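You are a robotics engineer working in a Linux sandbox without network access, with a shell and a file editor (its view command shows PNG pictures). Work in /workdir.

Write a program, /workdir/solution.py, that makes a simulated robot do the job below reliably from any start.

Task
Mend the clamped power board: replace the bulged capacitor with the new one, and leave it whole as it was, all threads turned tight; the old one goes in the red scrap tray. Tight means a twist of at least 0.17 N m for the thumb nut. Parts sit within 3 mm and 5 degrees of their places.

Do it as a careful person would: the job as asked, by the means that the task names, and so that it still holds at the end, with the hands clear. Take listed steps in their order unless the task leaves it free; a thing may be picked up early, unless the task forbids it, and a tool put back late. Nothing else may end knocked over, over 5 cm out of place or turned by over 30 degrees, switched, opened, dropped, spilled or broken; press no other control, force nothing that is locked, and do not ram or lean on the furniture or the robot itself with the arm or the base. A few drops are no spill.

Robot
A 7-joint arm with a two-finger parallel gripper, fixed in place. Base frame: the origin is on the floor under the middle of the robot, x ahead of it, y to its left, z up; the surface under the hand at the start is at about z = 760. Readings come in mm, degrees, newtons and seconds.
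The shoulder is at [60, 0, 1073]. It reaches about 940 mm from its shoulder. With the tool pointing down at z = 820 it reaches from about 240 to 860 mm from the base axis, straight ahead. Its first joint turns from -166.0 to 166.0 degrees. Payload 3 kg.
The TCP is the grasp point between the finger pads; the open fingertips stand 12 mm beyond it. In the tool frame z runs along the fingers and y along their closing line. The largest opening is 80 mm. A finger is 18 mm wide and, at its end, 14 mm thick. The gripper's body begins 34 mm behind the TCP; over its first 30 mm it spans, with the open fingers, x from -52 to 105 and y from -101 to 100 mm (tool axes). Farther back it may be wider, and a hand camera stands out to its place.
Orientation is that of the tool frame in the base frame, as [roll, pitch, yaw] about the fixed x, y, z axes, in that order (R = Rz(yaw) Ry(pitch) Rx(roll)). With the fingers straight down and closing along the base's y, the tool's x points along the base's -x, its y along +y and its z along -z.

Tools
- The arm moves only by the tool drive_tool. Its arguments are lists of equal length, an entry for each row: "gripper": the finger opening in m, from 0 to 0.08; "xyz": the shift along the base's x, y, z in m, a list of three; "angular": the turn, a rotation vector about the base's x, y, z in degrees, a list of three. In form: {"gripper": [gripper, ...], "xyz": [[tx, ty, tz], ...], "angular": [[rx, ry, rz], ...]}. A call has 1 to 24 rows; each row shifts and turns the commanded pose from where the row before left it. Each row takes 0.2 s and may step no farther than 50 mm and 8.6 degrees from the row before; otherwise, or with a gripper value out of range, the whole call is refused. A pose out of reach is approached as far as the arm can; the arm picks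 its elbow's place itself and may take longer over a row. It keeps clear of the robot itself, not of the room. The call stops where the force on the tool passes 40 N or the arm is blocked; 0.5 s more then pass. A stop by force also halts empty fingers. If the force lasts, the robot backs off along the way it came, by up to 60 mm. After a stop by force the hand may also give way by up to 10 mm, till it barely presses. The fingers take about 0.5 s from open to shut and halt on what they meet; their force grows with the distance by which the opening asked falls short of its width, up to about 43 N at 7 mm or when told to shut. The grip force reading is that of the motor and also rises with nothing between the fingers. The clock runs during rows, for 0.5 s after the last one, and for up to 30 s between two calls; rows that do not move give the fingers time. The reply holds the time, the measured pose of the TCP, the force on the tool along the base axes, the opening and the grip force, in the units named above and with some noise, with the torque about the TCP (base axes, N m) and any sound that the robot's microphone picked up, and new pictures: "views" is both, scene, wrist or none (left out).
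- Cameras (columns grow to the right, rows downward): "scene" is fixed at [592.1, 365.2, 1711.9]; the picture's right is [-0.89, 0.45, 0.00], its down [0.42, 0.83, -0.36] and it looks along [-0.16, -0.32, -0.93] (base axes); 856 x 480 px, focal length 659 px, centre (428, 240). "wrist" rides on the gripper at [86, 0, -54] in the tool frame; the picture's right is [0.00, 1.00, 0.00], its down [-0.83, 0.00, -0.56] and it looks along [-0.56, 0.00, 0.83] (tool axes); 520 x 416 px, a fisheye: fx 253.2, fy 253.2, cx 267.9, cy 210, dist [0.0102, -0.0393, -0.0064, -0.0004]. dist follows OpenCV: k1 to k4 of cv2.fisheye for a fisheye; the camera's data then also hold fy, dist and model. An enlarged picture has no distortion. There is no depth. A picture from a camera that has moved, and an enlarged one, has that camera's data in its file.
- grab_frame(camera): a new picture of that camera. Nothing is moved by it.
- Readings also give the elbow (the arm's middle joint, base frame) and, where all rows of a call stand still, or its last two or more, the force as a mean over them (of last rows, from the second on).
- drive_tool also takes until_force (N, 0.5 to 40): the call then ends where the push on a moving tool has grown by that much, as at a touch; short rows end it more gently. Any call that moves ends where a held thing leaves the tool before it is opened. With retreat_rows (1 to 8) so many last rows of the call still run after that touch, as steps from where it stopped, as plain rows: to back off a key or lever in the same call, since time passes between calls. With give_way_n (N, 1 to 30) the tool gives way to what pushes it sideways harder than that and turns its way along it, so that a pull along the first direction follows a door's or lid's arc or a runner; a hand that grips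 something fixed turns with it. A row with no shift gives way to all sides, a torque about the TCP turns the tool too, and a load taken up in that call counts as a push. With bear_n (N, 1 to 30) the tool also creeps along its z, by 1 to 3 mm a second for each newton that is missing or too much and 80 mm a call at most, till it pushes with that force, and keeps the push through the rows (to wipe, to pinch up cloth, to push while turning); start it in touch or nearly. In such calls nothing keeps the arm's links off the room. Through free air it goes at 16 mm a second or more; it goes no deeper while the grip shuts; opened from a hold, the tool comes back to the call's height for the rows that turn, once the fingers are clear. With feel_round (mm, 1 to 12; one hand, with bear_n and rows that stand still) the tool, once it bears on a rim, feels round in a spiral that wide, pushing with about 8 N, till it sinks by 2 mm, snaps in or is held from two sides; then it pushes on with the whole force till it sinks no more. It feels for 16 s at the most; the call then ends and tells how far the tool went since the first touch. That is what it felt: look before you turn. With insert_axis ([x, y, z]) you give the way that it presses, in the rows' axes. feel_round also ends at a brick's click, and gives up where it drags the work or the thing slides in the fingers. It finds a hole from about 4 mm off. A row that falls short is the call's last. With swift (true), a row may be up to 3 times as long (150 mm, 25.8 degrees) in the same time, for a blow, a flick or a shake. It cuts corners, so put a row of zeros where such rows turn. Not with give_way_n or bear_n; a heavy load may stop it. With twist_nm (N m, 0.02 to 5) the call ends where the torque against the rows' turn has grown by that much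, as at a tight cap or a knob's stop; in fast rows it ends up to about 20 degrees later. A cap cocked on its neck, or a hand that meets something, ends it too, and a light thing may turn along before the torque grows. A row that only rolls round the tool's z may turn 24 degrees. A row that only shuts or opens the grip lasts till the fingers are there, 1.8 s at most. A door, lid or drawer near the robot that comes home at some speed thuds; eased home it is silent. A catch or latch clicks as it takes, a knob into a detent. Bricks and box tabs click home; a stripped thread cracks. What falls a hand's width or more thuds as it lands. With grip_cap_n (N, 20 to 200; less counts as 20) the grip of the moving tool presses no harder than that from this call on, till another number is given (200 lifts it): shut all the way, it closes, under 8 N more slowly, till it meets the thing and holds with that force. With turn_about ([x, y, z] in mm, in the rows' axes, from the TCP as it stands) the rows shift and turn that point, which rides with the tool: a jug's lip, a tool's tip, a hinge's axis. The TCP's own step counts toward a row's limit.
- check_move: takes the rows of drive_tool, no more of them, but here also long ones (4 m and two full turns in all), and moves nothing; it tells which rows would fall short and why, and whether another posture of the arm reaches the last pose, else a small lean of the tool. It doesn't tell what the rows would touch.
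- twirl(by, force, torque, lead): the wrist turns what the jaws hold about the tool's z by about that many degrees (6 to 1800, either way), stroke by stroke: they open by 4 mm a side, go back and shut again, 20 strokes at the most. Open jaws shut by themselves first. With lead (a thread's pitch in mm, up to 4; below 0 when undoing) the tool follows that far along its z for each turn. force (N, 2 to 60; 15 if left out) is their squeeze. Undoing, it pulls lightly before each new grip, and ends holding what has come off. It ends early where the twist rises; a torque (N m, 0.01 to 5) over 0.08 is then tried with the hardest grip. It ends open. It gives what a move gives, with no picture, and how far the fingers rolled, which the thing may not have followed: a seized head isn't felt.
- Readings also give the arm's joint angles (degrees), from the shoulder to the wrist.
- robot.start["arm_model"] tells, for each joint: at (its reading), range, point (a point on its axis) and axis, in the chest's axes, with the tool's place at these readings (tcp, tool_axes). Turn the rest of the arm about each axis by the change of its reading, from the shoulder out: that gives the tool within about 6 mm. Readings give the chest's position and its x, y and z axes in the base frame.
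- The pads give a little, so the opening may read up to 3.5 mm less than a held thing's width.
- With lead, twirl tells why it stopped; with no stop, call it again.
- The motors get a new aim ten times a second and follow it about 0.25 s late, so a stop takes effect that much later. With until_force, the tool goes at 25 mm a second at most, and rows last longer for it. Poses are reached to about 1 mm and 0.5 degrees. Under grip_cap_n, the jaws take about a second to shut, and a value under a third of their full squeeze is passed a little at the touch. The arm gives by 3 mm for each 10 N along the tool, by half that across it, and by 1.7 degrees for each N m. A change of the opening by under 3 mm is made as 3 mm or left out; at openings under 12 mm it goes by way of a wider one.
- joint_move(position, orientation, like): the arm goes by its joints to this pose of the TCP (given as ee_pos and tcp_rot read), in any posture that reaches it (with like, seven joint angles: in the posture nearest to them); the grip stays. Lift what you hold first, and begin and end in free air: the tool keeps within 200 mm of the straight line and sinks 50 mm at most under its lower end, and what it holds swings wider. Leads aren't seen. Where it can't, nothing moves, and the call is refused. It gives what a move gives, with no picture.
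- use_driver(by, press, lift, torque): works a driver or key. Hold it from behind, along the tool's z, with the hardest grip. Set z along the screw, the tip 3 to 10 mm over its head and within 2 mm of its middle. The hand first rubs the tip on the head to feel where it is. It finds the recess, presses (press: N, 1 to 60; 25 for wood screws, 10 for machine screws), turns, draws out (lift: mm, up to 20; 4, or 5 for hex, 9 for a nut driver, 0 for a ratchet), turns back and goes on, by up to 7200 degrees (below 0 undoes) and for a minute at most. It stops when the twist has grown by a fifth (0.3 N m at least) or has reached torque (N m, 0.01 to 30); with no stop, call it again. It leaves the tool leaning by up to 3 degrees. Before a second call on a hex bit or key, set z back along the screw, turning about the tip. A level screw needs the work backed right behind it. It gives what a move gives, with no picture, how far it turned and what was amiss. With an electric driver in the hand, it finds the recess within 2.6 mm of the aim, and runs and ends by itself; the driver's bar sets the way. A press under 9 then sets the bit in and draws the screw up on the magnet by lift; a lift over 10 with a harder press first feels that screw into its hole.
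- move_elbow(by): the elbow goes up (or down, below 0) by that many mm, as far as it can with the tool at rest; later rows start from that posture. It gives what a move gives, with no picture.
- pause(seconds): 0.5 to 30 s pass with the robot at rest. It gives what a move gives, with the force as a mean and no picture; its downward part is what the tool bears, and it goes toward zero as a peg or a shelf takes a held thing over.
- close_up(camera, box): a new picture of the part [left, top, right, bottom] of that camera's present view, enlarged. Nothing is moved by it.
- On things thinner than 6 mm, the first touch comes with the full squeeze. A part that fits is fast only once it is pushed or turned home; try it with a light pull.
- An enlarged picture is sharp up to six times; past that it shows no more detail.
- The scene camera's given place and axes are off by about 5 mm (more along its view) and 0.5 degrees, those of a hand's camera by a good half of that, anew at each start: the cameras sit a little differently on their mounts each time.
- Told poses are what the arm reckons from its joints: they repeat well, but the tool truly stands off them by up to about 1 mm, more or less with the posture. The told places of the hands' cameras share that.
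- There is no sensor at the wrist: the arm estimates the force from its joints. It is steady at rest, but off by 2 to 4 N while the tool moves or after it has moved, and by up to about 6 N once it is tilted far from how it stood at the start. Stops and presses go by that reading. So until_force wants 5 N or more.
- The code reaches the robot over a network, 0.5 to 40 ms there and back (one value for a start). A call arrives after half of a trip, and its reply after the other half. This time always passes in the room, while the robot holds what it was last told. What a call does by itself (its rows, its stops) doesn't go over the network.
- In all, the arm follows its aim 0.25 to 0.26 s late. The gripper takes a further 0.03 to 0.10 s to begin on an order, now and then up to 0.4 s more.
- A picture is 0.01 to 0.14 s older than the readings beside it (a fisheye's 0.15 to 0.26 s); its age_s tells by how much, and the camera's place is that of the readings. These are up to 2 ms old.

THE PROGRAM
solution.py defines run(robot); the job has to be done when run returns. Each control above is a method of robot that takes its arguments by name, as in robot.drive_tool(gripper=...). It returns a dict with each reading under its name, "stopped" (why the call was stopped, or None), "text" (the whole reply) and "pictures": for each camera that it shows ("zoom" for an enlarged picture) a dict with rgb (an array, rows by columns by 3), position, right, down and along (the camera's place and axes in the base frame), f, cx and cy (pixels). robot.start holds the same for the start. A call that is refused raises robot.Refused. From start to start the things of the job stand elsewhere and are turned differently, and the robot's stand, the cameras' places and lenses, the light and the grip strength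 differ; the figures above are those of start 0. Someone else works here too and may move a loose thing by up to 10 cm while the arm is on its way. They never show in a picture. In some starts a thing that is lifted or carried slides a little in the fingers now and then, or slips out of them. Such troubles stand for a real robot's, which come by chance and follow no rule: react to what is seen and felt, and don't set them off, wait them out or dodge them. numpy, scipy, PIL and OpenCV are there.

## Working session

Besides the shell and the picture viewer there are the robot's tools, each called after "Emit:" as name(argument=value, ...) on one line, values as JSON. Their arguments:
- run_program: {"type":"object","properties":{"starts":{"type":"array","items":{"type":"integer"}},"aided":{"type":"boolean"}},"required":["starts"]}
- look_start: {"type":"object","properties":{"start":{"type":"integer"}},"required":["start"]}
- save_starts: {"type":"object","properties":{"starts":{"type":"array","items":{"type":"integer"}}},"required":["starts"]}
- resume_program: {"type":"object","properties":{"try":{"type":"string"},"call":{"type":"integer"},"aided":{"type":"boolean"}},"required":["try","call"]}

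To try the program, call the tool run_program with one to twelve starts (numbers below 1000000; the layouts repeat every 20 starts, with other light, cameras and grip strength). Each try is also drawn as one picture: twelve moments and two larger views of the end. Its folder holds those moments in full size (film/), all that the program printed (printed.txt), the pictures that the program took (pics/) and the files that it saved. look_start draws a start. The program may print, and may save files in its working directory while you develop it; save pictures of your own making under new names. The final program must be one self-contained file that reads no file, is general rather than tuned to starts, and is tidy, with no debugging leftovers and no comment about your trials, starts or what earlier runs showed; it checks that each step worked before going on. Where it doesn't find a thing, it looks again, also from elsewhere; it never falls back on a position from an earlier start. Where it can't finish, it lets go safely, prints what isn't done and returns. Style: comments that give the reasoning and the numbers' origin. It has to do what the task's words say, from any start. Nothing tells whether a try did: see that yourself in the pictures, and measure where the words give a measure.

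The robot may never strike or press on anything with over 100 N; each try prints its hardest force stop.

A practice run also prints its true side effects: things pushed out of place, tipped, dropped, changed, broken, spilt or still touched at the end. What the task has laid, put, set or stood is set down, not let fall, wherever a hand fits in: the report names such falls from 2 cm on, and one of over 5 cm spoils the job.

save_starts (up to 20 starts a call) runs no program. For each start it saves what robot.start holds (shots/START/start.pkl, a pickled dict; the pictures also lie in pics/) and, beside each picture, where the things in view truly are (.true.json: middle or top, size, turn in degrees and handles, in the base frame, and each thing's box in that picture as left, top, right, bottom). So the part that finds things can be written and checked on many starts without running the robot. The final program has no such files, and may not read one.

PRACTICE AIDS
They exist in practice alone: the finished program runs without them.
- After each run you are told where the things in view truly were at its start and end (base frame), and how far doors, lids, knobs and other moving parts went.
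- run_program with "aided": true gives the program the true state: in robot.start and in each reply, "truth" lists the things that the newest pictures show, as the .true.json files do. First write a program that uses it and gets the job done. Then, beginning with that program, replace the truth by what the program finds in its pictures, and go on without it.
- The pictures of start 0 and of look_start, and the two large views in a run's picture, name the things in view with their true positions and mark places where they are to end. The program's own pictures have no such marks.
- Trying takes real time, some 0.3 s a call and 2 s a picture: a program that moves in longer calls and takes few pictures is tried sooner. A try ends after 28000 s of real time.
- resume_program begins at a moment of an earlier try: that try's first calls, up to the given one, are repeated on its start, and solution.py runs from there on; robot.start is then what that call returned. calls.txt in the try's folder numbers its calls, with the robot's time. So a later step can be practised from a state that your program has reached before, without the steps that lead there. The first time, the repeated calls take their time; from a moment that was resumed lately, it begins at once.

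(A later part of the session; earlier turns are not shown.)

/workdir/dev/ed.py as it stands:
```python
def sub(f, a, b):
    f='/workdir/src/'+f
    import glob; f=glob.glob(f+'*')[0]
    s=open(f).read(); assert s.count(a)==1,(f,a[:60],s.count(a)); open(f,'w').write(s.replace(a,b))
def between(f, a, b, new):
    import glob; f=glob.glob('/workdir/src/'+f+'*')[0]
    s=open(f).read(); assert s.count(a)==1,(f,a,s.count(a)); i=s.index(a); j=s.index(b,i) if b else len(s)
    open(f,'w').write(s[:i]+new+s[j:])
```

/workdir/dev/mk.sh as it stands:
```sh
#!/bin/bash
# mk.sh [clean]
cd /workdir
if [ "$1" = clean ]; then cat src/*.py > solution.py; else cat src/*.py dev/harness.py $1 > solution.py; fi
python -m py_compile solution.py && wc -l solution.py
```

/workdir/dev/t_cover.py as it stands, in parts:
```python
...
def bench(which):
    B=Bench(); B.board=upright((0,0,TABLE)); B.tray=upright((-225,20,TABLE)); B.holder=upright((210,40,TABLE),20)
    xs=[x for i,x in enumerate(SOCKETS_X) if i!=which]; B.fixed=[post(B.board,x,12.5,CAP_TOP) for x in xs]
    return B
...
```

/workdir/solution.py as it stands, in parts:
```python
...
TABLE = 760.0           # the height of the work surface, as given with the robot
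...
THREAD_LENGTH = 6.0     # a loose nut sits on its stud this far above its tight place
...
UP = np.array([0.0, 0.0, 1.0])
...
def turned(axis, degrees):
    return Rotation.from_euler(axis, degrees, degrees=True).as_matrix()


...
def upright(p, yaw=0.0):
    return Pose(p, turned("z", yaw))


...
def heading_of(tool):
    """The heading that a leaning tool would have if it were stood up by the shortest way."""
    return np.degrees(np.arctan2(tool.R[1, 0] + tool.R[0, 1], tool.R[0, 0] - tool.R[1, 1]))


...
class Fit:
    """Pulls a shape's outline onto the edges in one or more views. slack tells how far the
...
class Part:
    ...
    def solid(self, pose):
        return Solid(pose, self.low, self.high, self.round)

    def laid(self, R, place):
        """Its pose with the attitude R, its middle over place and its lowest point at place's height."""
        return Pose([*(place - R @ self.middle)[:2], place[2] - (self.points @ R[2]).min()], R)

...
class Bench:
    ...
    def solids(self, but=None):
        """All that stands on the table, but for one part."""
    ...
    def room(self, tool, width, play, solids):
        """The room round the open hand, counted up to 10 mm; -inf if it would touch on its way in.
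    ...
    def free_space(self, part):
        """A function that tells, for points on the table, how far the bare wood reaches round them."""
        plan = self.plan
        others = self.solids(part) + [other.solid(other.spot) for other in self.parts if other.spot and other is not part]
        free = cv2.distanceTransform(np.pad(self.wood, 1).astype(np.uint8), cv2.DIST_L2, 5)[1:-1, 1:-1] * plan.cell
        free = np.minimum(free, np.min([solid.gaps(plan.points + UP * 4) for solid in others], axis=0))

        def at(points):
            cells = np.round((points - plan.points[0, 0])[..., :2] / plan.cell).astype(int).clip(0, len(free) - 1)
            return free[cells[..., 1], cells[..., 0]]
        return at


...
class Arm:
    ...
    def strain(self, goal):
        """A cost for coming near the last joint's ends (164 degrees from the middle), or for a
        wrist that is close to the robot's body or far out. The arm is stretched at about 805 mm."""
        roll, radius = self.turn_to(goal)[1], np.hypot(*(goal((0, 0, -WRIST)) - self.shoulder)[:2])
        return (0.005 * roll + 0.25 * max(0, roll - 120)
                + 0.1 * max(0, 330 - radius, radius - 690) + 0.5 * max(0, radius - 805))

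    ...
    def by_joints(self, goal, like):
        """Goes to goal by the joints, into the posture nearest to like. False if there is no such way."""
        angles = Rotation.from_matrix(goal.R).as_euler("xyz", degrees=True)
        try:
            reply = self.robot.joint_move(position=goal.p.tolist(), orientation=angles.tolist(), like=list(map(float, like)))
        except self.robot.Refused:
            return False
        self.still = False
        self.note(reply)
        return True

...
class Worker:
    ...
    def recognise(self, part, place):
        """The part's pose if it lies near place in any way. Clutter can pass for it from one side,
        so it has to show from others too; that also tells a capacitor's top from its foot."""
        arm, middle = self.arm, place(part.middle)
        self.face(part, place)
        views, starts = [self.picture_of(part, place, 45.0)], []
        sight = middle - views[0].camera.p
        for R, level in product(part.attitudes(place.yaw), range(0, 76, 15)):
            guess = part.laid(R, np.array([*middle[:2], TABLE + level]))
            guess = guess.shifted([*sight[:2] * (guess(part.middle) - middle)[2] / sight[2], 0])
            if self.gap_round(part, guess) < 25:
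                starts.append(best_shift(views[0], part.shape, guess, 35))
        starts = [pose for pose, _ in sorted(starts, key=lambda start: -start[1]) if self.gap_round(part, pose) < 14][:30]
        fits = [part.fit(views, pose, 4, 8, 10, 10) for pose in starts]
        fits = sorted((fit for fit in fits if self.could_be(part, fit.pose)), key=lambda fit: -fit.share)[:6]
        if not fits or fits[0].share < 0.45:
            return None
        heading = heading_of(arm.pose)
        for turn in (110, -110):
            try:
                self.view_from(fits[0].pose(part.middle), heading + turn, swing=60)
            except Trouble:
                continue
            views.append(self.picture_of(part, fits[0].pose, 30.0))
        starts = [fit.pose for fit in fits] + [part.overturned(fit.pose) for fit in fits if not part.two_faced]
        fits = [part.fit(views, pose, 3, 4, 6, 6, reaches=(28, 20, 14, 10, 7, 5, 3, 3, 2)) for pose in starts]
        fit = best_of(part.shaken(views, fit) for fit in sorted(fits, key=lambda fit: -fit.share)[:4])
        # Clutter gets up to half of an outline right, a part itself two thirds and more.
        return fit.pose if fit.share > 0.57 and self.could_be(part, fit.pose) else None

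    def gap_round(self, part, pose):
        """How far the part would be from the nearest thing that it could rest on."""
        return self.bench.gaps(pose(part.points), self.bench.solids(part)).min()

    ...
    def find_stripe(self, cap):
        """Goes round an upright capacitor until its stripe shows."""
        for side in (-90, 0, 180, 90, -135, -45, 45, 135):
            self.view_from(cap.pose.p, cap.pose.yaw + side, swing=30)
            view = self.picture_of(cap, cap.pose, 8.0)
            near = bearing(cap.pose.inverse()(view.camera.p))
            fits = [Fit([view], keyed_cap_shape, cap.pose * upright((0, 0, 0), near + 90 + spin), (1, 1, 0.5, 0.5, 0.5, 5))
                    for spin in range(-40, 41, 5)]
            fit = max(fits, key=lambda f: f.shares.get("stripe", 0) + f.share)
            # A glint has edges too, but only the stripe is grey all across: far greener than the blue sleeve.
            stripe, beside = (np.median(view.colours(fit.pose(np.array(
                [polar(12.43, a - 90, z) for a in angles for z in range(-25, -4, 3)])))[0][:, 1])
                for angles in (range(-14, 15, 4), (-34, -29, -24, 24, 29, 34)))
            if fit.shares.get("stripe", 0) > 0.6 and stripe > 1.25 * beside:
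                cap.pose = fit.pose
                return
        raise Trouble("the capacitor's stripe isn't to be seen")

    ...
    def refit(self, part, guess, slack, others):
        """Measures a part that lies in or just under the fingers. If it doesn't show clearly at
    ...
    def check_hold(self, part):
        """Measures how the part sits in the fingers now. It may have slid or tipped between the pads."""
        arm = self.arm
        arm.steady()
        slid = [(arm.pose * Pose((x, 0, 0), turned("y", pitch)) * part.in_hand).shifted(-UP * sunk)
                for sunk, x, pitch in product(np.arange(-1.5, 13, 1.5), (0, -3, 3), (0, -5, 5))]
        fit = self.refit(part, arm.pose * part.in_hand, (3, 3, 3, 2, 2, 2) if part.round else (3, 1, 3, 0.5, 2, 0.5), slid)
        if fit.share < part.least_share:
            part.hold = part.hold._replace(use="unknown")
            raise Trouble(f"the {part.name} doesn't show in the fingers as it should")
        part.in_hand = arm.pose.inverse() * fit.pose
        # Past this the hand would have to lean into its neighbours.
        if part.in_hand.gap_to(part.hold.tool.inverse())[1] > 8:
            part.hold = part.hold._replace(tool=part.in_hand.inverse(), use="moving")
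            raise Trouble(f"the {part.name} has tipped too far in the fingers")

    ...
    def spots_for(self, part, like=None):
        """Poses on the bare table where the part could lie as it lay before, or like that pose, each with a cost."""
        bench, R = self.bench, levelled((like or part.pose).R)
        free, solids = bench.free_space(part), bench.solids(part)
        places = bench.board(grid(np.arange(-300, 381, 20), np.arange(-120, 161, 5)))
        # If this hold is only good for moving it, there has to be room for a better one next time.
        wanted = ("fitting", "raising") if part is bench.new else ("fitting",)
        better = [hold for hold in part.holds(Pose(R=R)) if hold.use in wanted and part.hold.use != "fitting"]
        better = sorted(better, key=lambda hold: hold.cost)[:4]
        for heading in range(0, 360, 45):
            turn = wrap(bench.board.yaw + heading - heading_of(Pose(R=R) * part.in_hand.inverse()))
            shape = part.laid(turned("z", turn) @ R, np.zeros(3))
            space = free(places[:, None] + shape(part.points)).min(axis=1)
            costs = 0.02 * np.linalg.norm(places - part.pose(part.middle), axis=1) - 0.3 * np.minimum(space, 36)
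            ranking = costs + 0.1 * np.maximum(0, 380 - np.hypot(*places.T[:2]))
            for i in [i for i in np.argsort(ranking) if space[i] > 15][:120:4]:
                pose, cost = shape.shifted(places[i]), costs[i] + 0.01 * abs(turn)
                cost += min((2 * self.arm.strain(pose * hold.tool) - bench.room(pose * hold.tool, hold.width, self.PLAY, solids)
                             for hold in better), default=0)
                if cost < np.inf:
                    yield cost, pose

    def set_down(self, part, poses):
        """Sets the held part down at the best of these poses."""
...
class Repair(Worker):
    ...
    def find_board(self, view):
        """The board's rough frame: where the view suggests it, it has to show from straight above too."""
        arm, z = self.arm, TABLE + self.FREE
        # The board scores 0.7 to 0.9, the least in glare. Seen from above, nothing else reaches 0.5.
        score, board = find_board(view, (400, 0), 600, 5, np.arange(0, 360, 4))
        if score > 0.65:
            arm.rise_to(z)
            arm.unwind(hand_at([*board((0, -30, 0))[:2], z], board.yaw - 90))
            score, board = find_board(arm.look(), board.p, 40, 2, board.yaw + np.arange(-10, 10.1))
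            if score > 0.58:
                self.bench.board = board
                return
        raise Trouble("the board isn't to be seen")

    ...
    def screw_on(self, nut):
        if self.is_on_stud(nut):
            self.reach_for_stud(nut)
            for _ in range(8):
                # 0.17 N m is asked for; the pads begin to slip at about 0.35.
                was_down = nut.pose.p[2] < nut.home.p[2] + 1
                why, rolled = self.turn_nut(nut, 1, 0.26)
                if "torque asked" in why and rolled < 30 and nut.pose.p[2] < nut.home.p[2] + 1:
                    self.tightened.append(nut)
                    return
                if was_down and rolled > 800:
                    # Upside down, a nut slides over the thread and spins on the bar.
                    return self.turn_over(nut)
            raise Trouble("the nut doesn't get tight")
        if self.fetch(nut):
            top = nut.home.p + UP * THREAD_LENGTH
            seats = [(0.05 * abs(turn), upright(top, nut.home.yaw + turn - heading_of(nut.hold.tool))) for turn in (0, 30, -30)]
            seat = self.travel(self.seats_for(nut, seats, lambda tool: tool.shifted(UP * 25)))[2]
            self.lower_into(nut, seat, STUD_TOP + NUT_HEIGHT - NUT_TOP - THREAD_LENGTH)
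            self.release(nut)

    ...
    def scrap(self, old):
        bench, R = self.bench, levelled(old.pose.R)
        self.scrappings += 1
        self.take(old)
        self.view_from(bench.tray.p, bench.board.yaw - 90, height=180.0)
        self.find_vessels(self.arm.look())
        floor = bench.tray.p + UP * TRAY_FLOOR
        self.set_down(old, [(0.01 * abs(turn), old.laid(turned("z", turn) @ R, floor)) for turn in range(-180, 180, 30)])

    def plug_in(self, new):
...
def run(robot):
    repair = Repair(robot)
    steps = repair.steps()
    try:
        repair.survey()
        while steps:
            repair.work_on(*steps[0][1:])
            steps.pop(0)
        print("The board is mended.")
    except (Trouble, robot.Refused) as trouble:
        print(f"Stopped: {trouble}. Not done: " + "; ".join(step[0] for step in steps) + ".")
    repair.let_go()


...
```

```bash
cd /workdir; cat src/b_vision.py src/c_shapes.py src/d_find.py
```

```text
# ---------------------------------------------------------------- geometry

UP = np.array([0.0, 0.0, 1.0])
OVER = np.diag([1.0, -1.0, -1.0])       # a half turn about x


def turned(axis, degrees):
    return Rotation.from_euler(axis, degrees, degrees=True).as_matrix()


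def wrap(degrees):
    return (degrees + 180.0) % 360.0 - 180.0


def unit(v):
    return v / np.linalg.norm(v, axis=-1, keepdims=True)


class Pose:
    """A rigid frame: origin p and axes R (columns), both given in its parent frame."""

    def __init__(self, p=(0, 0, 0), R=None):
        self.p = np.array(p, float)
        self.R = np.eye(3) if R is None else R

    def __call__(self, points):
        return np.asarray(points, float) @ self.R.T + self.p

    def __mul__(self, other):
        return Pose(self(other.p), self.R @ other.R)

    def inverse(self):
        return Pose(-self.R.T @ self.p, self.R.T)

    def shifted(self, by):
        return Pose(self.p + by, self.R)

    def nudged(self, step):
        """Shifted (mm) and turned (rotation vector, degrees) in its own axes."""
        return self * Pose(step[:3], Rotation.from_rotvec(step[3:], degrees=True).as_matrix())

    @property
    def yaw(self):
        return np.degrees(np.arctan2(self.R[1, 0], self.R[0, 0]))

    @property
    def tilt(self):
        """The angle between its z and straight up."""
        return np.degrees(np.arccos(np.clip(self.R[2, 2], -1, 1)))

    def gap_to(self, other):
        """The distance and the angle between two poses."""
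        return np.linalg.norm(self.p - other.p), np.degrees(Rotation.from_matrix(self.R.T @ other.R).magnitude())


def upright(p, yaw=0.0):
    return Pose(p, turned("z", yaw))


def hand_at(p, heading):
    """The tool with its fingers down and its x (the camera's side) toward the heading."""
    return Pose(p, turned("z", heading) @ OVER)


def heading_of(tool):
    """The heading that a leaning tool would have if it were stood up by the shortest way."""
    return np.degrees(np.arctan2(tool.R[1, 0] + tool.R[0, 1], tool.R[0, 0] - tool.R[1, 1]))


def levelled(R):
    """R, tipped by the shortest way till its steepest axis is vertical."""
    steepest = np.argmax(np.abs(R[2]))
    axis = R[:, steepest] * np.sign(R[2, steepest])
    return Rotation.from_quat([*np.cross(axis, UP), 1 + axis[2]]).as_matrix() @ R


def polar(radius, degrees, z):
    return np.array([radius * np.cos(np.radians(degrees)), radius * np.sin(np.radians(degrees)), z])


def bearing(point):
    return np.degrees(np.arctan2(point[1], point[0]))


def grid(xs, ys, zs=(0.0,)):
    return np.stack(np.meshgrid(xs, ys, zs), axis=-1).reshape(-1, 3).astype(float)


def ring(radius, zs, n=12):
    return np.array([polar(radius, 360 * k / n, z) for k in range(n) for z in zs])


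# ---------------------------------------------------------------- pictures

class View:
    """A picture with its camera; mount_error corrects the camera's told pose."""

    def __init__(self, picture, mount_error=np.zeros(6)):
        self.data = picture
        self.rgb = picture["rgb"].astype(np.float32)
        axes = np.column_stack([picture[k] for k in ("right", "down", "along")])
        self.told = Pose(picture["position"], Rotation.from_matrix(axes).as_matrix())
        self.camera = self.told.nudged(mount_error)
        self.focal = np.array([picture["f"], picture.get("fy", picture["f"])])
        self.centre = np.array([picture["cx"], picture["cy"]])
        self.blurred = {}

    def project(self, points):
        local = self.camera.inverse()(points)
        xy, z = local[..., :2], local[..., 2:]
        if self.data.get("model") == "fisheye":
            r = np.maximum(np.linalg.norm(xy, axis=-1, keepdims=True), 1e-9)
            # The lens shows nothing past 1.25 rad, and its polynomial folds back there.
            a = np.arctan2(r, z)
            bent = a * np.polyval([*self.data["dist"][::-1], 1.0], a * a)
            xy = xy * np.where(a < 1.25, bent, 9.0) / r
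        else:
            xy = xy / np.maximum(z, 1e-3)
        return xy * self.focal + self.centre

    def shows(self, pixels, margin=2):
        size = np.array(self.rgb.shape[1::-1])
        return np.all((pixels >= margin) & (pixels < size - margin), axis=-1)

    def sample(self, pixels, blur=0.7):
        """Colours at pixels (an array rows x columns x 2)."""
        if blur not in self.blurred:
            self.blurred[blur] = cv2.GaussianBlur(self.rgb, (0, 0), blur)
        # OpenCV has a pixel's middle at whole numbers, the camera's data at halves.
        at = np.clip(pixels - 0.5, -9999, 9999).astype(np.float32)
        return cv2.remap(self.blurred[blur], at, None, cv2.INTER_LINEAR, borderMode=cv2.BORDER_REPLICATE)

    def colours(self, points, blur=0.7):
        """Colours at a list of points in the room, and which of them lie in the picture."""
        pixels = self.project(points)
        return self.sample(pixels[None], blur)[0], self.shows(pixels)


# ---------------------------------------------------------------- outlines

# Points of a part's outline with their tangents. Seen from the camera, the side to the
# right of the tangent is brighter (sign 1), darker (-1) or just different (0).
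Edge = namedtuple("Edge", "name points tangents sign")


def arc(name, radius, centre, sign, middle=0.0, half=180.0, n=40):
    """A level arc, counterclockwise from above, so that its right side is the outside."""
    a = np.radians(middle + half * ((np.arange(n) + 0.5) * 2 / n - 1))
    out = np.column_stack([np.cos(a), np.sin(a), 0 * a])
    return Edge(name, np.add(centre, radius * out), np.cross(UP, out), sign)


def line(name, start, end, sign, n=16):
    points = np.linspace(start, end, n)
    return Edge(name, points, np.tile(unit(points[-1] - points[0]), (n, 1)), sign)


class Outline:
    """A shape's edges as one view shows them at one pose, flattened into arrays."""

    def __init__(self, view, shape, pose):
        edges = shape(pose.inverse()(view.camera.p))
        names = np.concatenate([[e.name] * len(e.points) for e in edges])
        signs = np.concatenate([[e.sign] * len(e.points) for e in edges])
        points = np.vstack([e.points for e in edges])
        pixels = view.project(pose(points))
        along = view.project(pose(points + 0.1 * np.vstack([e.tangents for e in edges]))) - pixels
        seen = view.shows(pixels)
        along = along[seen]
        self.view, self.all_names = view, names
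        self.names, self.signs, self.points, self.pixels = names[seen], signs[seen], points[seen], pixels[seen]
        self.normals = unit(np.column_stack([-along[:, 1], along[:, 0]]))

    def contrast(self, shifts, width):
        """The step in colour across each edge point, moved by shifts (points x tries x 2).
        It is taken relative to the brightness there, so that it doesn't depend on the light."""
        at = self.pixels[:, None] + shifts
        across = width * self.normals[:, None]
        right, left = self.view.sample(at + across, 0.6 * width), self.view.sample(at - across, 0.6 * width)
        step, signs = right - left, self.signs[:, None]
        size = np.where(signs == 0, np.sqrt((step ** 2).mean(axis=2)), signs * step.mean(axis=2))
        return size, size / (25.0 + 0.5 * (right + left).mean(axis=2))

    def matches(self, reach):
        """For each point: how far along its normal the picture's edge lies, and how clear it is."""
        offsets = np.linspace(-reach, reach, 4 * int(reach) + 1)
        size, relative = self.contrast(self.normals[:, None] * offsets[:, None], max(1.2, reach / 6))
        peak = (size[:, 1:-1] >= size[:, :-2]) & (size[:, 1:-1] > size[:, 2:])
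        clear = np.clip(relative[:, 1:-1], 0, None)
        clear = peak * clear / (clear + 0.15)
        best = np.argmax(clear * (1 - 0.5 * (offsets[1:-1] / reach) ** 2), axis=1)
        rows = np.arange(len(best))
        a, b, c = (size[rows, best + k] for k in range(3))
        fraction = np.clip(0.5 * (a - c) / np.minimum(a - 2 * b + c, -1e-6), -1, 1)
        clear = clear[rows, best]
        # Grain and shading give steps of a few percent; they don't count as edges.
        return offsets[best + 1] + fraction * (offsets[1] - offsets[0]), np.where(clear > 0.2, clear, 0.0)


def best_shift(view, shape, pose, reach):
    """Slides the outline over the picture by up to reach mm; gives the pose where it fits best."""
    outline = Outline(view, shape, pose)
    if len(outline.points) < 10:
        return pose, 0.0
    mm = np.linalg.norm(pose.p - view.camera.p) / view.focal[0]
    stride = max(1.0, round(reach / mm / 22))
    steps = np.arange(-reach / mm, reach / mm + stride, stride)
    shifts = np.stack(np.meshgrid(steps, steps), axis=-1).reshape(1, -1, 2)
    relative = outline.contrast(shifts, max(1.2, stride))[1]
    score = (relative / (np.abs(relative) + 0.15)).sum(axis=0) / len(outline.all_names)
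    # The pixel shift is turned into a level shift, as things lie on level surfaces.
    slope = (view.project(pose.p + np.eye(3)[:2]) - view.project(pose.p)).T
    shift = np.linalg.lstsq(slope, shifts[0, np.argmax(score)], rcond=None)[0]
    return pose.shifted([*shift, 0.0]), score.max()


class Fit:
    """Pulls a shape's outline onto the edges in one or more views. slack tells how far the
    pose may well be from the guess: mm along and degrees about its own axes, 0 for fixed."""

    def __init__(self, views, shape, guess, slack, reaches=(14, 10, 7, 5, 3, 3, 2)):
        slack = np.array(slack, float)
        free = np.eye(6)[slack > 0] * slack
        x = np.zeros(len(free))
        for reach in reaches:
            outlines = [Outline(view, shape, guess.nudged(x @ free)) for view in views]
            self.outlines = [o for o in outlines if len(o.points) >= 10]
            if not self.outlines:
                self.pose, self.share, self.shares = guess, 0.0, {}
                return
            offsets, clear = map(np.concatenate, zip(*(o.matches(reach) for o in self.outlines)))
            slopes = np.column_stack([self.moved(guess.nudged(x @ free + 0.01 * unit(f))) * 100 * np.linalg.norm(f)
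                                      for f in free])
            step = np.zeros(len(free))
            for _ in range(5):
                # Edge points err together, so each one counts as if it were good to 2 px only.
                weights = clear / (1 + ((offsets - slopes @ step) / (0.3 * reach)) ** 2) ** 2 / 4
                weighted = slopes.T * weights
                step = np.linalg.solve(weighted @ slopes + np.eye(len(free)), weighted @ offsets - x)
            x = x + step
        self.pose = guess.nudged(x @ free)
        on_edge = (clear > 0) & (np.abs(offsets - slopes @ step) < 1.5)
        names = np.concatenate([o.names for o in self.outlines])
        all_names = np.concatenate([o.all_names for o in outlines])
        self.share = on_edge.sum() / len(all_names)
        self.shares = {n: on_edge[names == n].sum() / (all_names == n).sum() for n in set(all_names)}

    def moved(self, pose):
        """How far the outlines' points go along their normals when the shape takes this pose."""
        return np.concatenate([((o.view.project(pose(o.points)) - o.pixels) * o.normals).sum(axis=1)
                               for o in self.outlines])


def best_of(fits):
    return max(fits, key=lambda fit: fit.share)


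# A shape gives the edges that can be seen from a place (eye) in the part's own frame.

def placed(edges, pose):
    return [edge._replace(points=pose(edge.points), tangents=edge.tangents @ pose.R.T) for edge in edges]


def overturned(shape, height, eye):
    """The edges of a shape that is given for the part's other end."""
    flip = Pose((0, 0, -height), OVER)
    return placed(shape(flip(eye)), flip)


def faces(eye, least=15.0):
    """Whether the top face is seen steeply enough for what is on it to show."""
    return eye[2] > np.hypot(*eye[:2]) * np.tan(np.radians(least))


def barrel(eye, radius, top, foot, n):
    """The side of a cylinder: both flanks, with n points each, and the near half of both ends."""
    near, side = bearing(eye), np.degrees(np.arccos(min(1.0, radius / np.hypot(*eye[:2]))))
    edges = [arc("rim", radius, (0, 0, top), 0, near, 70, 24)]
    if side > 45:
        edges += [arc("foot", radius, (0, 0, foot), 0, near, 0.75 * side, 24)]
        edges += [line("side", polar(radius, a, top - 2), polar(radius, a, foot + 2), 0, n)
                  for a in (near + side, near - side)]
    return edges


def nut_shape(eye):
    if eye[2] < -NUT_HEIGHT / 2:
        return overturned(nut_shape, NUT_HEIGHT, eye)
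    edges = barrel(eye, 11.9, 0, -NUT_HEIGHT, 6)
    if eye[2] > 0:
        edges += [arc("rim", 11.9, (0, 0, 0), 0, bearing(eye) + 180, 70, 28)]
    if faces(eye):
        edges += [arc("hole", 3.19, (0, 0, 0), 1, n=32)]
    return edges


def cap_end_shape(eye):
    """A capacitor with nothing on its nearer end. Its edges are rounded by about 1 mm."""
    edges = barrel(eye, 12.43, -1, 1.2 - CAP_HEIGHT, 16)
    if eye[2] > 0:
        edges += [arc("rim", 11.8, (0, 0, 0), 0, bearing(eye) + 180, 60, 20)]
    return edges


def cap_shape(eye):
    """A capacitor, however it is spun. Its top shows a bright disc."""
    if eye[2] < -CAP_HEIGHT / 2:
        return overturned(cap_end_shape, CAP_HEIGHT, eye)
    return cap_end_shape(eye) + [arc("disc", 10.1, (0, 0, 0), -1, n=42)] * int(faces(eye))


def keyed_cap_shape(eye):
    """An upright capacitor. The disc has 14 flat sides, which fix the spin finely; the stripe
    on the -y side tells which way the keyed pins point."""
    corners = [polar(10.26, k * 360 / 14, 0) for k in range(15)]
    edges = [line("disc", 0.85 * a + 0.15 * b, 0.15 * a + 0.85 * b, -1, 4) for a, b in zip(corners, corners[1:])]
    edges += [line("stripe", polar(12.43, angle, -27), polar(12.43, angle, -4), sign)
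              for angle, sign in ((-108.6, 1), (-71.4, -1)) if abs(wrap(angle - bearing(eye))) < 60]
    return edges + cap_end_shape(eye)


def bar_shape(eye):
    """The bar is polished. Only the face that is up shows, and brightly; the others mirror the table."""
    roll = 90 * round(bearing((eye[2], -eye[1])) / 90)
    x, (y, z) = BAR_LENGTH / 2, np.roll((BAR_WIDTH / 2, BAR_HEIGHT / 2), roll // 90)
    # The edges are rounded, so the outline lies half a millimetre under the face.
    corners = np.array([(-x, -y, z), (x, -y, z), (x, y, z), (-x, y, z), (-x, -y, z)]) - 0.5 * UP
    edges = [line(name, a + unit(b - a), b - unit(b - a), -1, n)
             for a, b, (name, n) in zip(corners, corners[1:], [("side", 32), ("end", 14)] * 2)]
    if roll % 180 == 0:
        edges += [arc("hole", 3.75, (side * STUD_X, 0, z), 1, n=28) for side in (1, -1)]
    return placed(edges, Pose((0, 0, -BAR_HEIGHT / 2), turned("x", roll)))


def socket_shape(eye):
    """The white ring printed round the socket, and its three keyed holes."""
    edges = [arc("ring", 13.7, (0, 0, 0), 1, n=48), arc("ring", 14.6, (0, 0, 0), -1, n=48)]
    return edges + [arc("holes", 1.2, (x, y, 0.2), 1, n=12) for x, y in ((5, 0), (-5, 0), (0, 6))]


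def recess_shape(eye):
    """The holder's round recess, and the well for the pins in its floor."""
    far = bearing(eye) + 180
    return [arc("rim", 13.25, (0, 0, 0), 0, n=48), arc("floor", 13.25, (0, 0, -6), 0, far, 70, 20),
            arc("well", 7.5, (0, 0, -6), 0, n=32)]


# ---------------------------------------------------------------- rough finding

class Plan:
    """What a view shows of a level square round centre, as seen from straight above."""

    def __init__(self, view, centre, half, cell, z):
        steps = np.arange(-half, half + cell, cell)
        x, y = np.meshgrid(centre[0] + steps, centre[1] + steps)
        self.cell, self.points = cell, np.stack([x, y, np.full_like(x, z)], axis=-1)
        pixels = view.project(self.points)
        self.rgb = view.sample(pixels)
        # The fisheye's corners are black.
        self.seen = view.shows(pixels) & (self.rgb.max(axis=2) > 8)

    def mean_at(self, image, offsets):
        """For each cell, the mean of image at these offsets (mm) from it."""
        cells = np.round(offsets[:, :2] / self.cell).astype(int)
        pad, n = np.abs(cells).max(), len(image)
        padded = np.pad(image, pad, mode="edge")
        return sum(padded[pad + j:pad + j + n, pad + i:pad + i + n] for i, j in cells) / len(cells)


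def blueness(rgb):
    return (rgb[..., 2] - rgb[..., 0]) / (rgb[..., 2] + rgb[..., 0] + 20)


def lightness(rgb):
    return np.log(rgb.mean(axis=-1) + 10)


def find_board(view, centre, half, cell, yaws):
    """The board's frame and a score up to 1. The board is known by the blue clamp frame round
    its golden face, and by the bright bar that ends in two dark nuts."""
    low = Plan(view, centre, half + 140, cell, TABLE + PCB_TOP)
    high = Plan(view, centre, half + 140, cell, TABLE + BAR_TOP + 4)
    blue = np.where(low.seen, np.clip(blueness(low.rgb), -0.2, 0.1), -0.05) / 0.3
    light = lightness(high.rgb)
    across, along = np.linspace(-100, 100, 6), np.linspace(-25, 95, 5)
    frame = np.vstack([grid(across, (-45, 115)), grid((-121, 121), along)])
    face = np.vstack([grid(across, (-32, 45)), grid((-108, 108), along)])
    table = np.vstack([grid(across, (-66, 136)), grid((-144, 144), along)])
    best = (-np.inf, None)
    for yaw in yaws:
        turn = upright((0, 0, 0), yaw)
        rim = low.mean_at(blue, turn(frame)) - 0.5 * (low.mean_at(blue, turn(face)) + low.mean_at(blue, turn(table)))
        bar = high.mean_at(light, turn(grid(np.linspace(-70, 70, 8), (0,))))
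        beside = high.mean_at(light, turn(grid(np.linspace(-70, 70, 4), (-18, 18))))
        nuts = np.maximum(*(high.mean_at(light, turn(grid((x - 6, x + 6), (-6, 6)))) for x in (STUD_X, -STUD_X)))
        # A board shows all three at once; other things show one or two at the most.
        signs = [np.tanh(np.maximum(s, 0)) for s in (2 * rim, 2.5 * (bar - beside), bar - nuts)]
        score = np.cbrt(signs[0] * signs[1] * signs[2]) * high.seen
        at = np.unravel_index(np.argmax(score), score.shape)
        if score[at] > best[0]:
            best = (score[at], upright([*low.points[at][:2], TABLE], yaw))
    return best


def patches(plan, mask):
    """The pose on the table and the sides of the box round each patch in mask."""
    mask = cv2.morphologyEx((mask & plan.seen).astype(np.uint8), cv2.MORPH_OPEN, np.ones((3, 3)))
    for patch in cv2.findContours(mask, cv2.RETR_EXTERNAL, cv2.CHAIN_APPROX_SIMPLE)[0]:
        (i, j), sides, angle = cv2.minAreaRect(patch)
        yield upright([*plan.points[0, 0, :2] + np.array([i, j]) * plan.cell, TABLE], angle), np.array(sides) * plan.cell


def find_reddish(view, centre, height, size):
    """The pose of the red or pink box of this size that is nearest to centre, with x along its shorter
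    side. In both colours green is low against red and blue together, be the light warm or cool."""
    plan = Plan(view, centre, 400, 2, TABLE + height)
    red, green, blue = np.moveaxis(np.log(plan.rgb + 10), 2, 0)
    # Seen at a slant, its walls make it look wider by up to a third.
    found = [pose * upright((0, 0, 0), 90 * (sides[0] > sides[1]))
             for pose, sides in patches(plan, (red + blue - 2 * green > 0.18) & (red > green))
             if np.abs(np.sort(sides) / size - 1.08).max() < 0.3]
    return min(found, key=lambda pose: np.linalg.norm((pose.p - centre)[:2]), default=None)


def warmth(rgb):
    return np.log((rgb[..., 0] + 10) / (rgb[..., 2] + 10))


def find_wood(view, board):
    """A plan of the table, and where it shows bare wood. The wood right in front of the board sets
    the measure: grey things and the floor are cooler than that by 0.4 and more, and paper is
    so bright that it has no colour left."""
    plan = Plan(view, board.p, 400, 4, TABLE)
    wood = np.median(warmth(view.colours(board(grid(np.linspace(-150, 150, 30), (-65, -80, -95))))[0]))
    rgb = cv2.blur(plan.rgb, (3, 3))
    return plan, plan.seen & (warmth(rgb) > wood - 0.24) & (rgb.min(axis=2) < 205)


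def find_changes(before, after, board, footprint, yaws):
    """The poses at which two views from the same place differ over this footprint, each with its clearness."""
    # A part's middle is some 10 mm over what it lies on: the table, or the board.
    for height, on_board in ((10.0, False), (PCB_TOP + 10.0, True)):
        old, new = (Plan(view, board.p, 450, 2, TABLE + height) for view in (before, after))
        seen = cv2.erode((old.seen & new.seen).astype(np.uint8), np.ones((15, 15))) > 0
        ratio = np.log((new.rgb + 20) / (old.rgb + 20))
        # The median takes out a change of exposure. Grain alone gives up to 0.06.
        ratio = np.abs(ratio - np.median(ratio[seen], axis=0)).max(axis=2)
        changed = np.tanh(np.maximum(ratio - 0.06, 0) / 0.2) * seen
        local = board.inverse()(new.points)
        x0, x1, y0, y1, _ = FIXTURES[0]
        inside = np.maximum(np.abs(local[..., 0] - (x0 + x1) / 2) - (x1 - x0) / 2,
                            np.abs(local[..., 1] - (y0 + y1) / 2) - (y1 - y0) / 2)
        allowed = inside < 15 if on_board else inside > -15
        for _ in range(6):
            scores = np.array([new.mean_at(changed, upright((0, 0, 0), yaw)(footprint)) for yaw in yaws]) * allowed
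            k, *at = np.unravel_index(np.argmax(scores), scores.shape)
            if scores.max() < 0.22:
                break
            pose = upright(new.points[tuple(at)], yaws[k])
            yield scores.max(), pose
            # What this pose explains is wiped out, so that the next one is a different thing.
            changed[Solid(pose, footprint.min(axis=0), footprint.max(axis=0)).gaps(new.points) < 12] = 0
```

```bash
cd /workdir; for r in 064_start2022 064_start2023; do grep -n -A14 "INJECT drag" runs/$r/log.txt | grep -v "settle\|travel\|grab_frame\|close_up\|FIT\|steady" | cut -c1-170; grep -A40 "pushed drag" runs/$r/log.txt | grep ">> find"; done
```

```text
310:INJECT drag bar (-180.0 -98.3 8.1|0.1 r0.1 p-0.1)
311-PUSH choices drag 80
317-257 t693 shift<feel_to<push_out<_tk<fetch<lay_bar (-180.5 -97.5 20.2|-74.8 r-0.0 p0.1) F [-0.6, -1.1, 1.0] w 0.0 29.6 q7 -18.8 E-5 g351  stopped in row 18: the force 
318-258 t694 shift<feel_to<push_out<_tk<fetch<lay_bar (-180.4 -97.6 20.2|-74.8 r-0.1 p0.1) F [-0.5, -0.9, 0.4] w 0.0 29.4 q7 -18.8 E-5 g351  stopped in row 2: the force o
319-259 t695 shift<feel_to<push_out<_tk<fetch<lay_bar (-180.4 -97.6 20.2|-74.8 r-0.0 p0.1) F [-0.4, -0.8, 0.5] w 0.0 29.4 q7 -18.8 E-5 g351  stopped in row 2: the force o
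320-260 t696 shift<push_out<_tk<fetch<lay_bar (-180.5 -97.5 20.2|-74.8 r-0.0 p0.1) F [-2.2, -1.8, 6.7] w 0.0 29.3 q7 -18.7 E-5 g351  
321-261 t700 shift<push_out<_tk<fetch<lay_bar (-168.8 -137.7 20.1|-74.8 r0.1 p0.3) F [-1.4, 0.4, 5.4] w 0.0 29.5 q7 -20.9 E-3 g392  
322-      TRUTH hold-down bar(-169 -137 4|-0 t0)
323-262 t700 shift<push_out<_tk<fetch<lay_bar (-169.0 -137.8 23.1|-74.8 r-0.1 p0.1) F [-2.0, -1.1, 0.1] w 0.0 29.9 q7 -21.0 E-4 g391  
324-INJECT done (-172.1 -125.9 9.4|0.1 r0.1 p-0.1)
--
398:INJECT drag thumb nut (181.1 -79.7 14.2|-90.0 r0.1 p-0.0)
399-PUSH choices drag 67
403-324 t823 shift<feel_to<push_out<_tk<fetch<screw_on (181.2 -79.9 26.1|-90.0 r-0.1 p0.0) F [-2.4, -1.2, 1.0] w 0.0 30.6 q7 -52.1 E+30 g302  stopped in row 19: the force
404-325 t824 shift<feel_to<push_out<_tk<fetch<screw_on (181.4 -79.7 26.1|-90.0 r-0.1 p0.0) F [-2.5, -1.0, 1.2] w 0.0 31.2 q7 -52.1 E+30 g302  stopped in row 2: the force 
405-      TRUTH thumb nut(181 -79 7|-46 t0)
406-326 t826 shift<feel_to<push_out<_tk<fetch<screw_on (181.5 -79.5 26.1|-90.0 r-0.1 p0.0) F [-2.4, -1.0, 0.9] w 0.0 31.0 q7 -52.1 E+30 g302  stopped in row 2: the force 
407-327 t826 shift<push_out<_tk<fetch<screw_on (181.4 -79.4 26.1|-90.0 r0.0 p0.0) F [-3.6, -1.0, 4.6] w 0.0 31.2 q7 -52.0 E+30 g302  
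408-328 t830 shift<push_out<_tk<fetch<screw_on (181.6 -121.5 26.1|-90.0 r0.0 p0.0) F [-0.1, -0.4, 4.2] w 0.0 30.9 q7 -55.4 E+29 g339  
409-      TRUTH thumb nut(182 -118 7|-46 t0)
410-329 t831 shift<push_out<_tk<fetch<screw_on (180.8 -120.7 29.3|-90.0 r-0.1 p0.0) F [-0.9, -1.4, -0.3] w 0.0 30.6 q7 -55.1 E+30 g339  
411-      TRUTH thumb nut(181 -119 7|-46 t0)
412-INJECT done (181.4 -108.9 15.5|-90.0 r0.1 p-0.0)
--
519:INJECT drag thumb nut (-21.4 -100.5 14.3|-90.0 r-0.0 p-0.0)
520-PUSH choices drag 31
524-414 t1123 shift<feel_to<push_out<_tk<fetch<screw_on (-21.6 -100.3 26.2|-59.8 r-0.1 p0.2) F [-1.4, -1.1, 1.3] w 0.0 31.7 q7 -47.0 E-21 g350  stopped in row 19: the for
525-415 t1124 shift<feel_to<push_out<_tk<fetch<screw_on (-21.5 -100.3 26.2|-59.9 r-0.1 p0.2) F [-1.3, -1.3, 1.2] w 0.0 30.9 q7 -47.0 E-22 g350  stopped in row 2: the forc
526-416 t1125 shift<feel_to<push_out<_tk<fetch<screw_on (-21.4 -100.3 26.2|-59.9 r-0.1 p0.2) F [-1.5, -1.4, 1.2] w 0.0 31.3 q7 -47.0 E-21 g350  stopped in row 2: the forc
527-417 t1126 shift<push_out<_tk<fetch<screw_on (-21.4 -100.2 26.1|-59.9 r0.0 p0.2) F [-2.9, -1.9, 6.1] w 0.0 30.9 q7 -46.8 E-20 g350  
528-418 t1129 shift<push_out<_tk<fetch<screw_on (1.0 -136.5 26.3|-59.8 r0.1 p0.3) F [-2.0, -0.2, 5.5] w 0.0 30.8 q7 -51.6 E-19 g384  
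529-      TRUTH thumb nut(1 -137 7|179 t0)
530-419 t1130 shift<push_out<_tk<fetch<screw_on (-0.4 -135.7 29.4|-59.9 r-0.1 p0.2) F [-1.4, -1.6, 1.1] w 0.0 31.0 q7 -51.6 E-19 g383  
531-INJECT done (-5.7 -125.7 15.7|-90.0 r-0.0 p-0.0)
532-!!! TROUBLE pushed drag
533-420 t1133 shift<rise_to<stand_clear (-0.4 -136.1 329.3|-59.8 r-0.1 p0.2) F [-0.9, -0.5, 0.4] w 0.0 31.5 q7 -65.6 E+29 g470  
    >> find bar (-169.2 -136.5 7.9|0.3 r-0.3 p0.0) mid [-169.24 -136.51    3.94] cpu 15.0
    >> find thumb nut (182.0 -118.2 14.0|-90.0 r-0.1 p-0.3) mid [ 181.95 -118.2     6.96] cpu 9.2
    >> find thumb nut (1.0 -136.0 14.0|-90.0 r-0.3 p0.0) mid [   0.98 -136.      6.96] cpu 6.6
310:INJECT drag bar (-160.1 -100.8 8.0|-0.2 r-0.0 p0.1)
311-PUSH choices drag 75
315-256 t710 shift<feel_to<push_out<_tk<fetch<lay_bar (-160.1 -100.3 20.2|-30.0 r-0.0 p0.0) F [0.2, -0.1, 0.7] w 0.0 29.8 q7 -40.1 E-14 g348  stopped in row 19: the force
316-257 t711 shift<feel_to<push_out<_tk<fetch<lay_bar (-160.1 -100.3 20.1|-30.1 r-0.0 p-0.0) F [0.3, -0.6, 1.9] w 0.0 30.1 q7 -40.0 E-14 g348  stopped in row 2: the force
317-258 t712 shift<feel_to<push_out<_tk<fetch<lay_bar (-160.1 -100.3 20.2|-30.0 r-0.0 p-0.1) F [0.4, 0.0, 0.7] w 0.0 29.4 q7 -40.0 E-14 g348  stopped in row 2: the force 
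318-      TRUTH hold-down bar(-159 -100 4|-0 t0)
319-259 t713 shift<push_out<_tk<fetch<lay_bar (-160.1 -100.3 20.1|-30.0 r0.1 p0.1) F [1.2, 0.4, 5.5] w 0.0 29.9 q7 -39.9 E-14 g348  
320-260 t716 shift<push_out<_tk<fetch<lay_bar (-182.3 -136.8 20.1|-30.0 r0.1 p0.1) F [1.2, 1.4, 6.4] w 0.0 29.2 q7 -34.9 E-11 g382  
321-      TRUTH hold-down bar(-181 -136 4|-0 t0)
322-261 t717 shift<push_out<_tk<fetch<lay_bar (-180.9 -136.3 23.1|-30.1 r0.0 p-0.1) F [-1.2, 2.0, 0.5] w 0.0 29.3 q7 -35.4 E-11 g381  
323-      TRUTH hold-down bar(-181 -137 4|-0 t0)
324-INJECT done (-175.7 -126.0 9.4|-0.2 r-0.0 p0.1)
--
399:INJECT drag thumb nut (199.1 -26.5 14.6|-90.0 r0.1 p-0.2)
400-PUSH choices drag 59
404-323 t836 shift<feel_to<push_out<_tk<fetch<screw_on (199.2 -25.9 26.2|-74.8 r-0.1 p-0.2) F [-0.2, 1.0, 3.6] w 0.0 32.1 q7 -46.2 E+6 g279  stopped in row 18: the force 
405-324 t838 shift<feel_to<push_out<_tk<fetch<screw_on (199.2 -25.8 26.2|-74.8 r-0.1 p-0.2) F [-0.3, 1.0, 3.4] w 0.0 32.7 q7 -46.2 E+6 g279  stopped in row 2: the force o
406-325 t839 shift<feel_to<push_out<_tk<fetch<screw_on (199.2 -26.1 26.2|-74.8 r-0.1 p-0.2) F [-0.7, 1.1, 3.4] w 0.0 32.5 q7 -46.2 E+6 g279  stopped in row 2: the force o
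407-326 t840 shift<push_out<_tk<fetch<screw_on (199.3 -25.9 26.2|-74.8 r-0.0 p-0.1) F [-1.9, 0.7, 7.1] w 0.0 32.3 q7 -46.2 E+6 g279  
408-327 t843 shift<push_out<_tk<fetch<screw_on (211.3 -67.0 26.0|-74.8 r0.0 p0.0) F [2.7, 3.7, 5.6] w 0.0 32.4 q7 -49.6 E+5 g318  
409-      TRUTH thumb nut(211 -60 7|-47 t0)
410-328 t844 shift<push_out<_tk<fetch<screw_on (211.1 -66.2 29.3|-74.8 r-0.1 p-0.2) F [1.2, 1.1, 0.7] w 0.0 32.3 q7 -49.4 E+5 g317  
411-      TRUTH thumb nut(210 -61 7|-47 t0)
412-INJECT done (207.6 -54.8 15.5|-90.0 r0.1 p-0.2)
413-!!! TROUBLE pushed drag
--
518:INJECT drag thumb nut (-6.2 -78.7 14.4|-90.0 r0.4 p-0.2)
519-PUSH choices drag 10
522-      TRUTH thumb nut(-94 -110 7|-129 t0)
526-413 t1127 shift<feel_to<push_out<_tk<fetch<screw_on (-6.3 -78.7 24.0|-90.2 r0.1 p0.0) F [-0.9, 0.5, 0.7] w 0.0 32.8 q7 -7.1 E-3 g331  
527-414 t1128 shift<push_out<_tk<fetch<screw_on (-6.2 -78.7 24.2|-90.2 r0.1 p0.0) F [-0.9, 0.4, 0.6] w 0.0 32.3 q7 -7.1 E-3 g331  
528-415 t1131 shift<push_out<_tk<fetch<screw_on (-5.9 -121.6 24.5|-90.2 r0.1 p0.1) F [-1.0, -0.5, 1.5] w 0.0 32.5 q7 -8.0 E-2 g374  
529-416 t1132 shift<push_out<_tk<fetch<screw_on (-6.3 -119.5 29.5|-90.1 r0.1 p0.1) F [-1.4, -1.4, 1.3] w 0.0 32.3 q7 -8.0 E-3 g372  
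530-INJECT done (-6.0 -108.7 14.4|-90.0 r0.4 p-0.2)
531-!!! TROUBLE pushed drag
532-417 t1135 shift<rise_to<stand_clear (-6.5 -119.9 329.8|-90.2 r0.1 p0.1) F [-0.6, 0.6, 1.2] w 0.0 32.8 q7 -10.2 E+3 g470  
    >> find bar (-181.8 -136.6 7.9|0.4 r0.0 p0.0) mid [-181.85 -136.61    3.92] cpu 16.5
    >> find thumb nut (209.9 -60.9 14.0|-90.0 r0.5 p-0.4) mid [210.01 -60.99   7.02] cpu 9.3
    >> find thumb nut (-94.6 -109.6 14.0|-90.0 r0.4 p-0.2) mid [ -94.54 -109.67    6.99] cpu 16.6
```

```bash
cd /workdir; python - <<'EOF'
exec(open('dev/ed.py').read())
sub('h_', "        # The board scores 0.7 to 0.9, the least in glare. Seen from above, nothing else reaches 0.5.\n",
          "        # Glare brings a board's score down to about 0.7; what lacks one of its three signs stays under 0.5.\n")
sub('h_', """    except (Trouble, robot.Refused) as trouble:
        print(f"Stopped: {trouble}. Not done""", """    except Exception as trouble:
        # Whatever the cause, the hand must not be left holding a part.
        print(f"Stopped: {trouble}. Not done""")
EOF
dev/mk.sh clean; awk 'length > 120 {print FILENAME": "FNR": "length}' src/*.py; python -m pyflakes solution.py 2>&1 | head; python - <<'EOF'
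import ast,re,collections
s=open('/workdir/solution.py').read(); t=ast.parse(s)
names=collections.Counter(re.findall(r'[A-Za-z_]\w*', re.sub(r'#.*','',s)))
for n in ast.walk(t):
    if isinstance(n,(ast.FunctionDef,ast.ClassDef)) and names[n.name]<2: print('unused def',n.name)
    if isinstance(n,ast.Name) and isinstance(n.ctx,ast.Store) and names[n.id]<2: print('unused name',n.id)
    if isinstance(n,ast.Attribute) and isinstance(n.ctx,ast.Store) and names[n.attr]<2: print('unused attr',n.attr)
    if isinstance(n,ast.FunctionDef):
        used={x.id for x in ast.walk(n) if isinstance(x,ast.Name) and isinstance(x.ctx,ast.Load)}
        for a in n.args.args:
            if a.arg not in used and a.arg!='self': print('unused arg',n.name,a.arg)
        for x in ast.walk(n):
            if isinstance(x,ast.Name) and isinstance(x.ctx,ast.Store) and x.id not in used and x.id!='_': print('unused local',n.name,x.id)
EOF
grep -n "truth\|open(\|TODO\|debug" solution.py
```

```text
1744 solution.py
src/d_find.py: 65: 121
src/e_bench.py: 233: 122
src/f_arm.py: 138: 125
src/g_worker.py: 136: 122
src/g_worker.py: 213: 123
src/g_worker.py: 310: 123
src/g_worker.py: 364: 128
src/h_job.py: 253: 128
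src/h_job.py: 295: 121
python3.13: No module named pyflakes
unused arg socket_shape eye
unused def __call__
unused def __mul__
```

```bash
cd /workdir; python - <<'EOF'
exec(open('dev/ed.py').read())
sub('d_', """        yield upright([*plan.points[0, 0, :2] + np.array([i, j]) * plan.cell, TABLE], angle), np.array(sides) * plan.cell
""", """        middle = plan.points[0, 0, :2] + np.array([i, j]) * plan.cell
        yield upright([*middle, TABLE], angle), np.array(sides) * plan.cell
""")
sub('e_', """        others = self.solids(part) + [other.solid(other.spot) for other in self.parts if other.spot and other is not part]
""", """        others = self.solids(part)
        others += [other.solid(other.spot) for other in self.parts if other.spot and other is not part]
""")
sub('f_', """        angles = Rotation.from_matrix(goal.R).as_euler("xyz", degrees=True)
        try:
            reply = self.robot.joint_move(position=goal.p.tolist(), orientation=angles.tolist(), like=list(map(float, like)))
""", """        angles = Rotation.from_matrix(goal.R).as_euler("xyz", degrees=True).tolist()
        try:
            reply = self.robot.joint_move(position=goal.p.tolist(), orientation=angles, like=list(map(float, like)))
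""")
sub('g_', """        starts = [pose for pose, _ in sorted(starts, key=lambda start: -start[1]) if self.gap_round(part, pose) < 14][:30]
        fits = [part.fit(views, pose, 4, 8, 10, 10) for pose in starts]
""", """        starts = [pose for pose, _ in sorted(starts, key=lambda start: -start[1]) if self.gap_round(part, pose) < 14]
        fits = [part.fit(views, pose, 4, 8, 10, 10) for pose in starts[:30]]
""")
sub('g_', """            fits = [Fit([view], keyed_cap_shape, cap.pose * upright((0, 0, 0), near + 90 + spin), (1, 1, 0.5, 0.5, 0.5, 5))
                    for spin in range(-40, 41, 5)]
""", """            starts = [cap.pose * upright((0, 0, 0), near + 90 + spin) for spin in range(-40, 41, 5)]
            fits = [Fit([view], keyed_cap_shape, start, (1, 1, 0.5, 0.5, 0.5, 5)) for start in starts]
""")
sub('g_', """        fit = self.refit(part, arm.pose * part.in_hand, (3, 3, 3, 2, 2, 2) if part.round else (3, 1, 3, 0.5, 2, 0.5), slid)
""", """        slack = (3, 3, 3, 2, 2, 2) if part.round else (3, 1, 3, 0.5, 2, 0.5)
        fit = self.refit(part, arm.pose * part.in_hand, slack, slid)
""")
sub('g_', """                cost += min((2 * self.arm.strain(pose * hold.tool) - bench.room(pose * hold.tool, hold.width, self.PLAY, solids)
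                             for hold in better), default=0)
""", """                cost += min((2 * self.arm.strain(pose * hold.tool)
                             - bench.room(pose * hold.tool, hold.width, self.PLAY, solids)
                             for hold in better), default=0)
""")
sub('h_', """            top = nut.home.p + UP * THREAD_LENGTH
            seats = [(0.05 * abs(turn), upright(top, nut.home.yaw + turn - heading_of(nut.hold.tool))) for turn in (0, 30, -30)]
""", """            top, yaw = nut.home.p + UP * THREAD_LENGTH, nut.home.yaw - heading_of(nut.hold.tool)
            seats = [(0.05 * abs(turn), upright(top, yaw + turn)) for turn in (0, 30, -30)]
""")
sub('h_', """        self.set_down(old, [(0.01 * abs(turn), old.laid(turned("z", turn) @ R, floor)) for turn in range(-180, 180, 30)])
""", """        poses = [(0.01 * abs(turn), old.laid(turned("z", turn) @ R, floor)) for turn in range(-180, 180, 30)]
        self.set_down(old, poses)
""")
sub('c_', "# A shape gives the edges that can be seen from a place (eye) in the part's own frame.\n",
 "# ---------------------------------------------------------------- the parts' shapes\n# A shape gives the edges that can be seen from a place (eye) in the part's own frame.\n")
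EOF
dev/mk.sh clean; awk 'length > 120 {print FILENAME": "FNR": "length}' src/*.py; cp solution.py dev/sol_065.py; grep -n -B3 -A1 "^# -----" solution.py | cut -c1-100 | head -80
```

```text
1750 solution.py
42-            (-98, -73, 68, 92, 44), (-3, 41, 56, 95, 55),               # transformers
43-            (94, 103, 52, 99, 40), (45, 76, -37, -30, 38),              # small capacitors, conne
44-            (-290, 70, 165, 330, 250)]                                  # the parts cabinet
45:# ---------------------------------------------------------------- geometry
46-
--
134-    return np.array([polar(radius, 360 * k / n, z) for k in range(n) for z in zs])
135-
136-
137:# ---------------------------------------------------------------- pictures
138-
--
180-        return self.sample(pixels[None], blur)[0], self.shows(pixels)
181-
182-
183:# ---------------------------------------------------------------- outlines
184-
--
299-    return max(fits, key=lambda fit: fit.share)
300-
301-
302:# ---------------------------------------------------------------- the parts' shapes
303-# A shape gives the edges that can be seen from a place (eye) in the part's own frame.
--
390-            arc("well", 7.5, (0, 0, -6), 0, n=32)]
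391-
392-
393:# ---------------------------------------------------------------- rough finding
394-
--
508-            changed[Solid(pose, footprint.min(axis=0), footprint.max(axis=0)).gaps(new.points) <
509-
510-
511:# ---------------------------------------------------------------- parts, and room for the hand
512-
--
749-        return at
750-
751-
752:# ---------------------------------------------------------------- the arm
753-
--
945-        return View(self.robot.close_up(camera="wrist", box=box)["pictures"]["zoom"], self.mount
946-
947-
948:# ---------------------------------------------------------------- handling the parts
949-
--
1420-        return bool(choices)
1421-
1422-
1423:# ---------------------------------------------------------------- the job
1424-
```

```bash
cd /workdir; printf '\n\n' >> src/a_head.py; dev/mk.sh clean; cp solution.py dev/sol_065.py; sed -n 42,49p solution.py
```

```text
1752 solution.py
            (-98, -73, 68, 92, 44), (-3, 41, 56, 95, 55),               # transformers
            (94, 103, 52, 99, 40), (45, 76, -37, -30, 38),              # small capacitors, connector
            (-290, 70, 165, 330, 250)]                                  # the parts cabinet


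# ---------------------------------------------------------------- geometry

UP = np.array([0.0, 0.0, 1.0])
```

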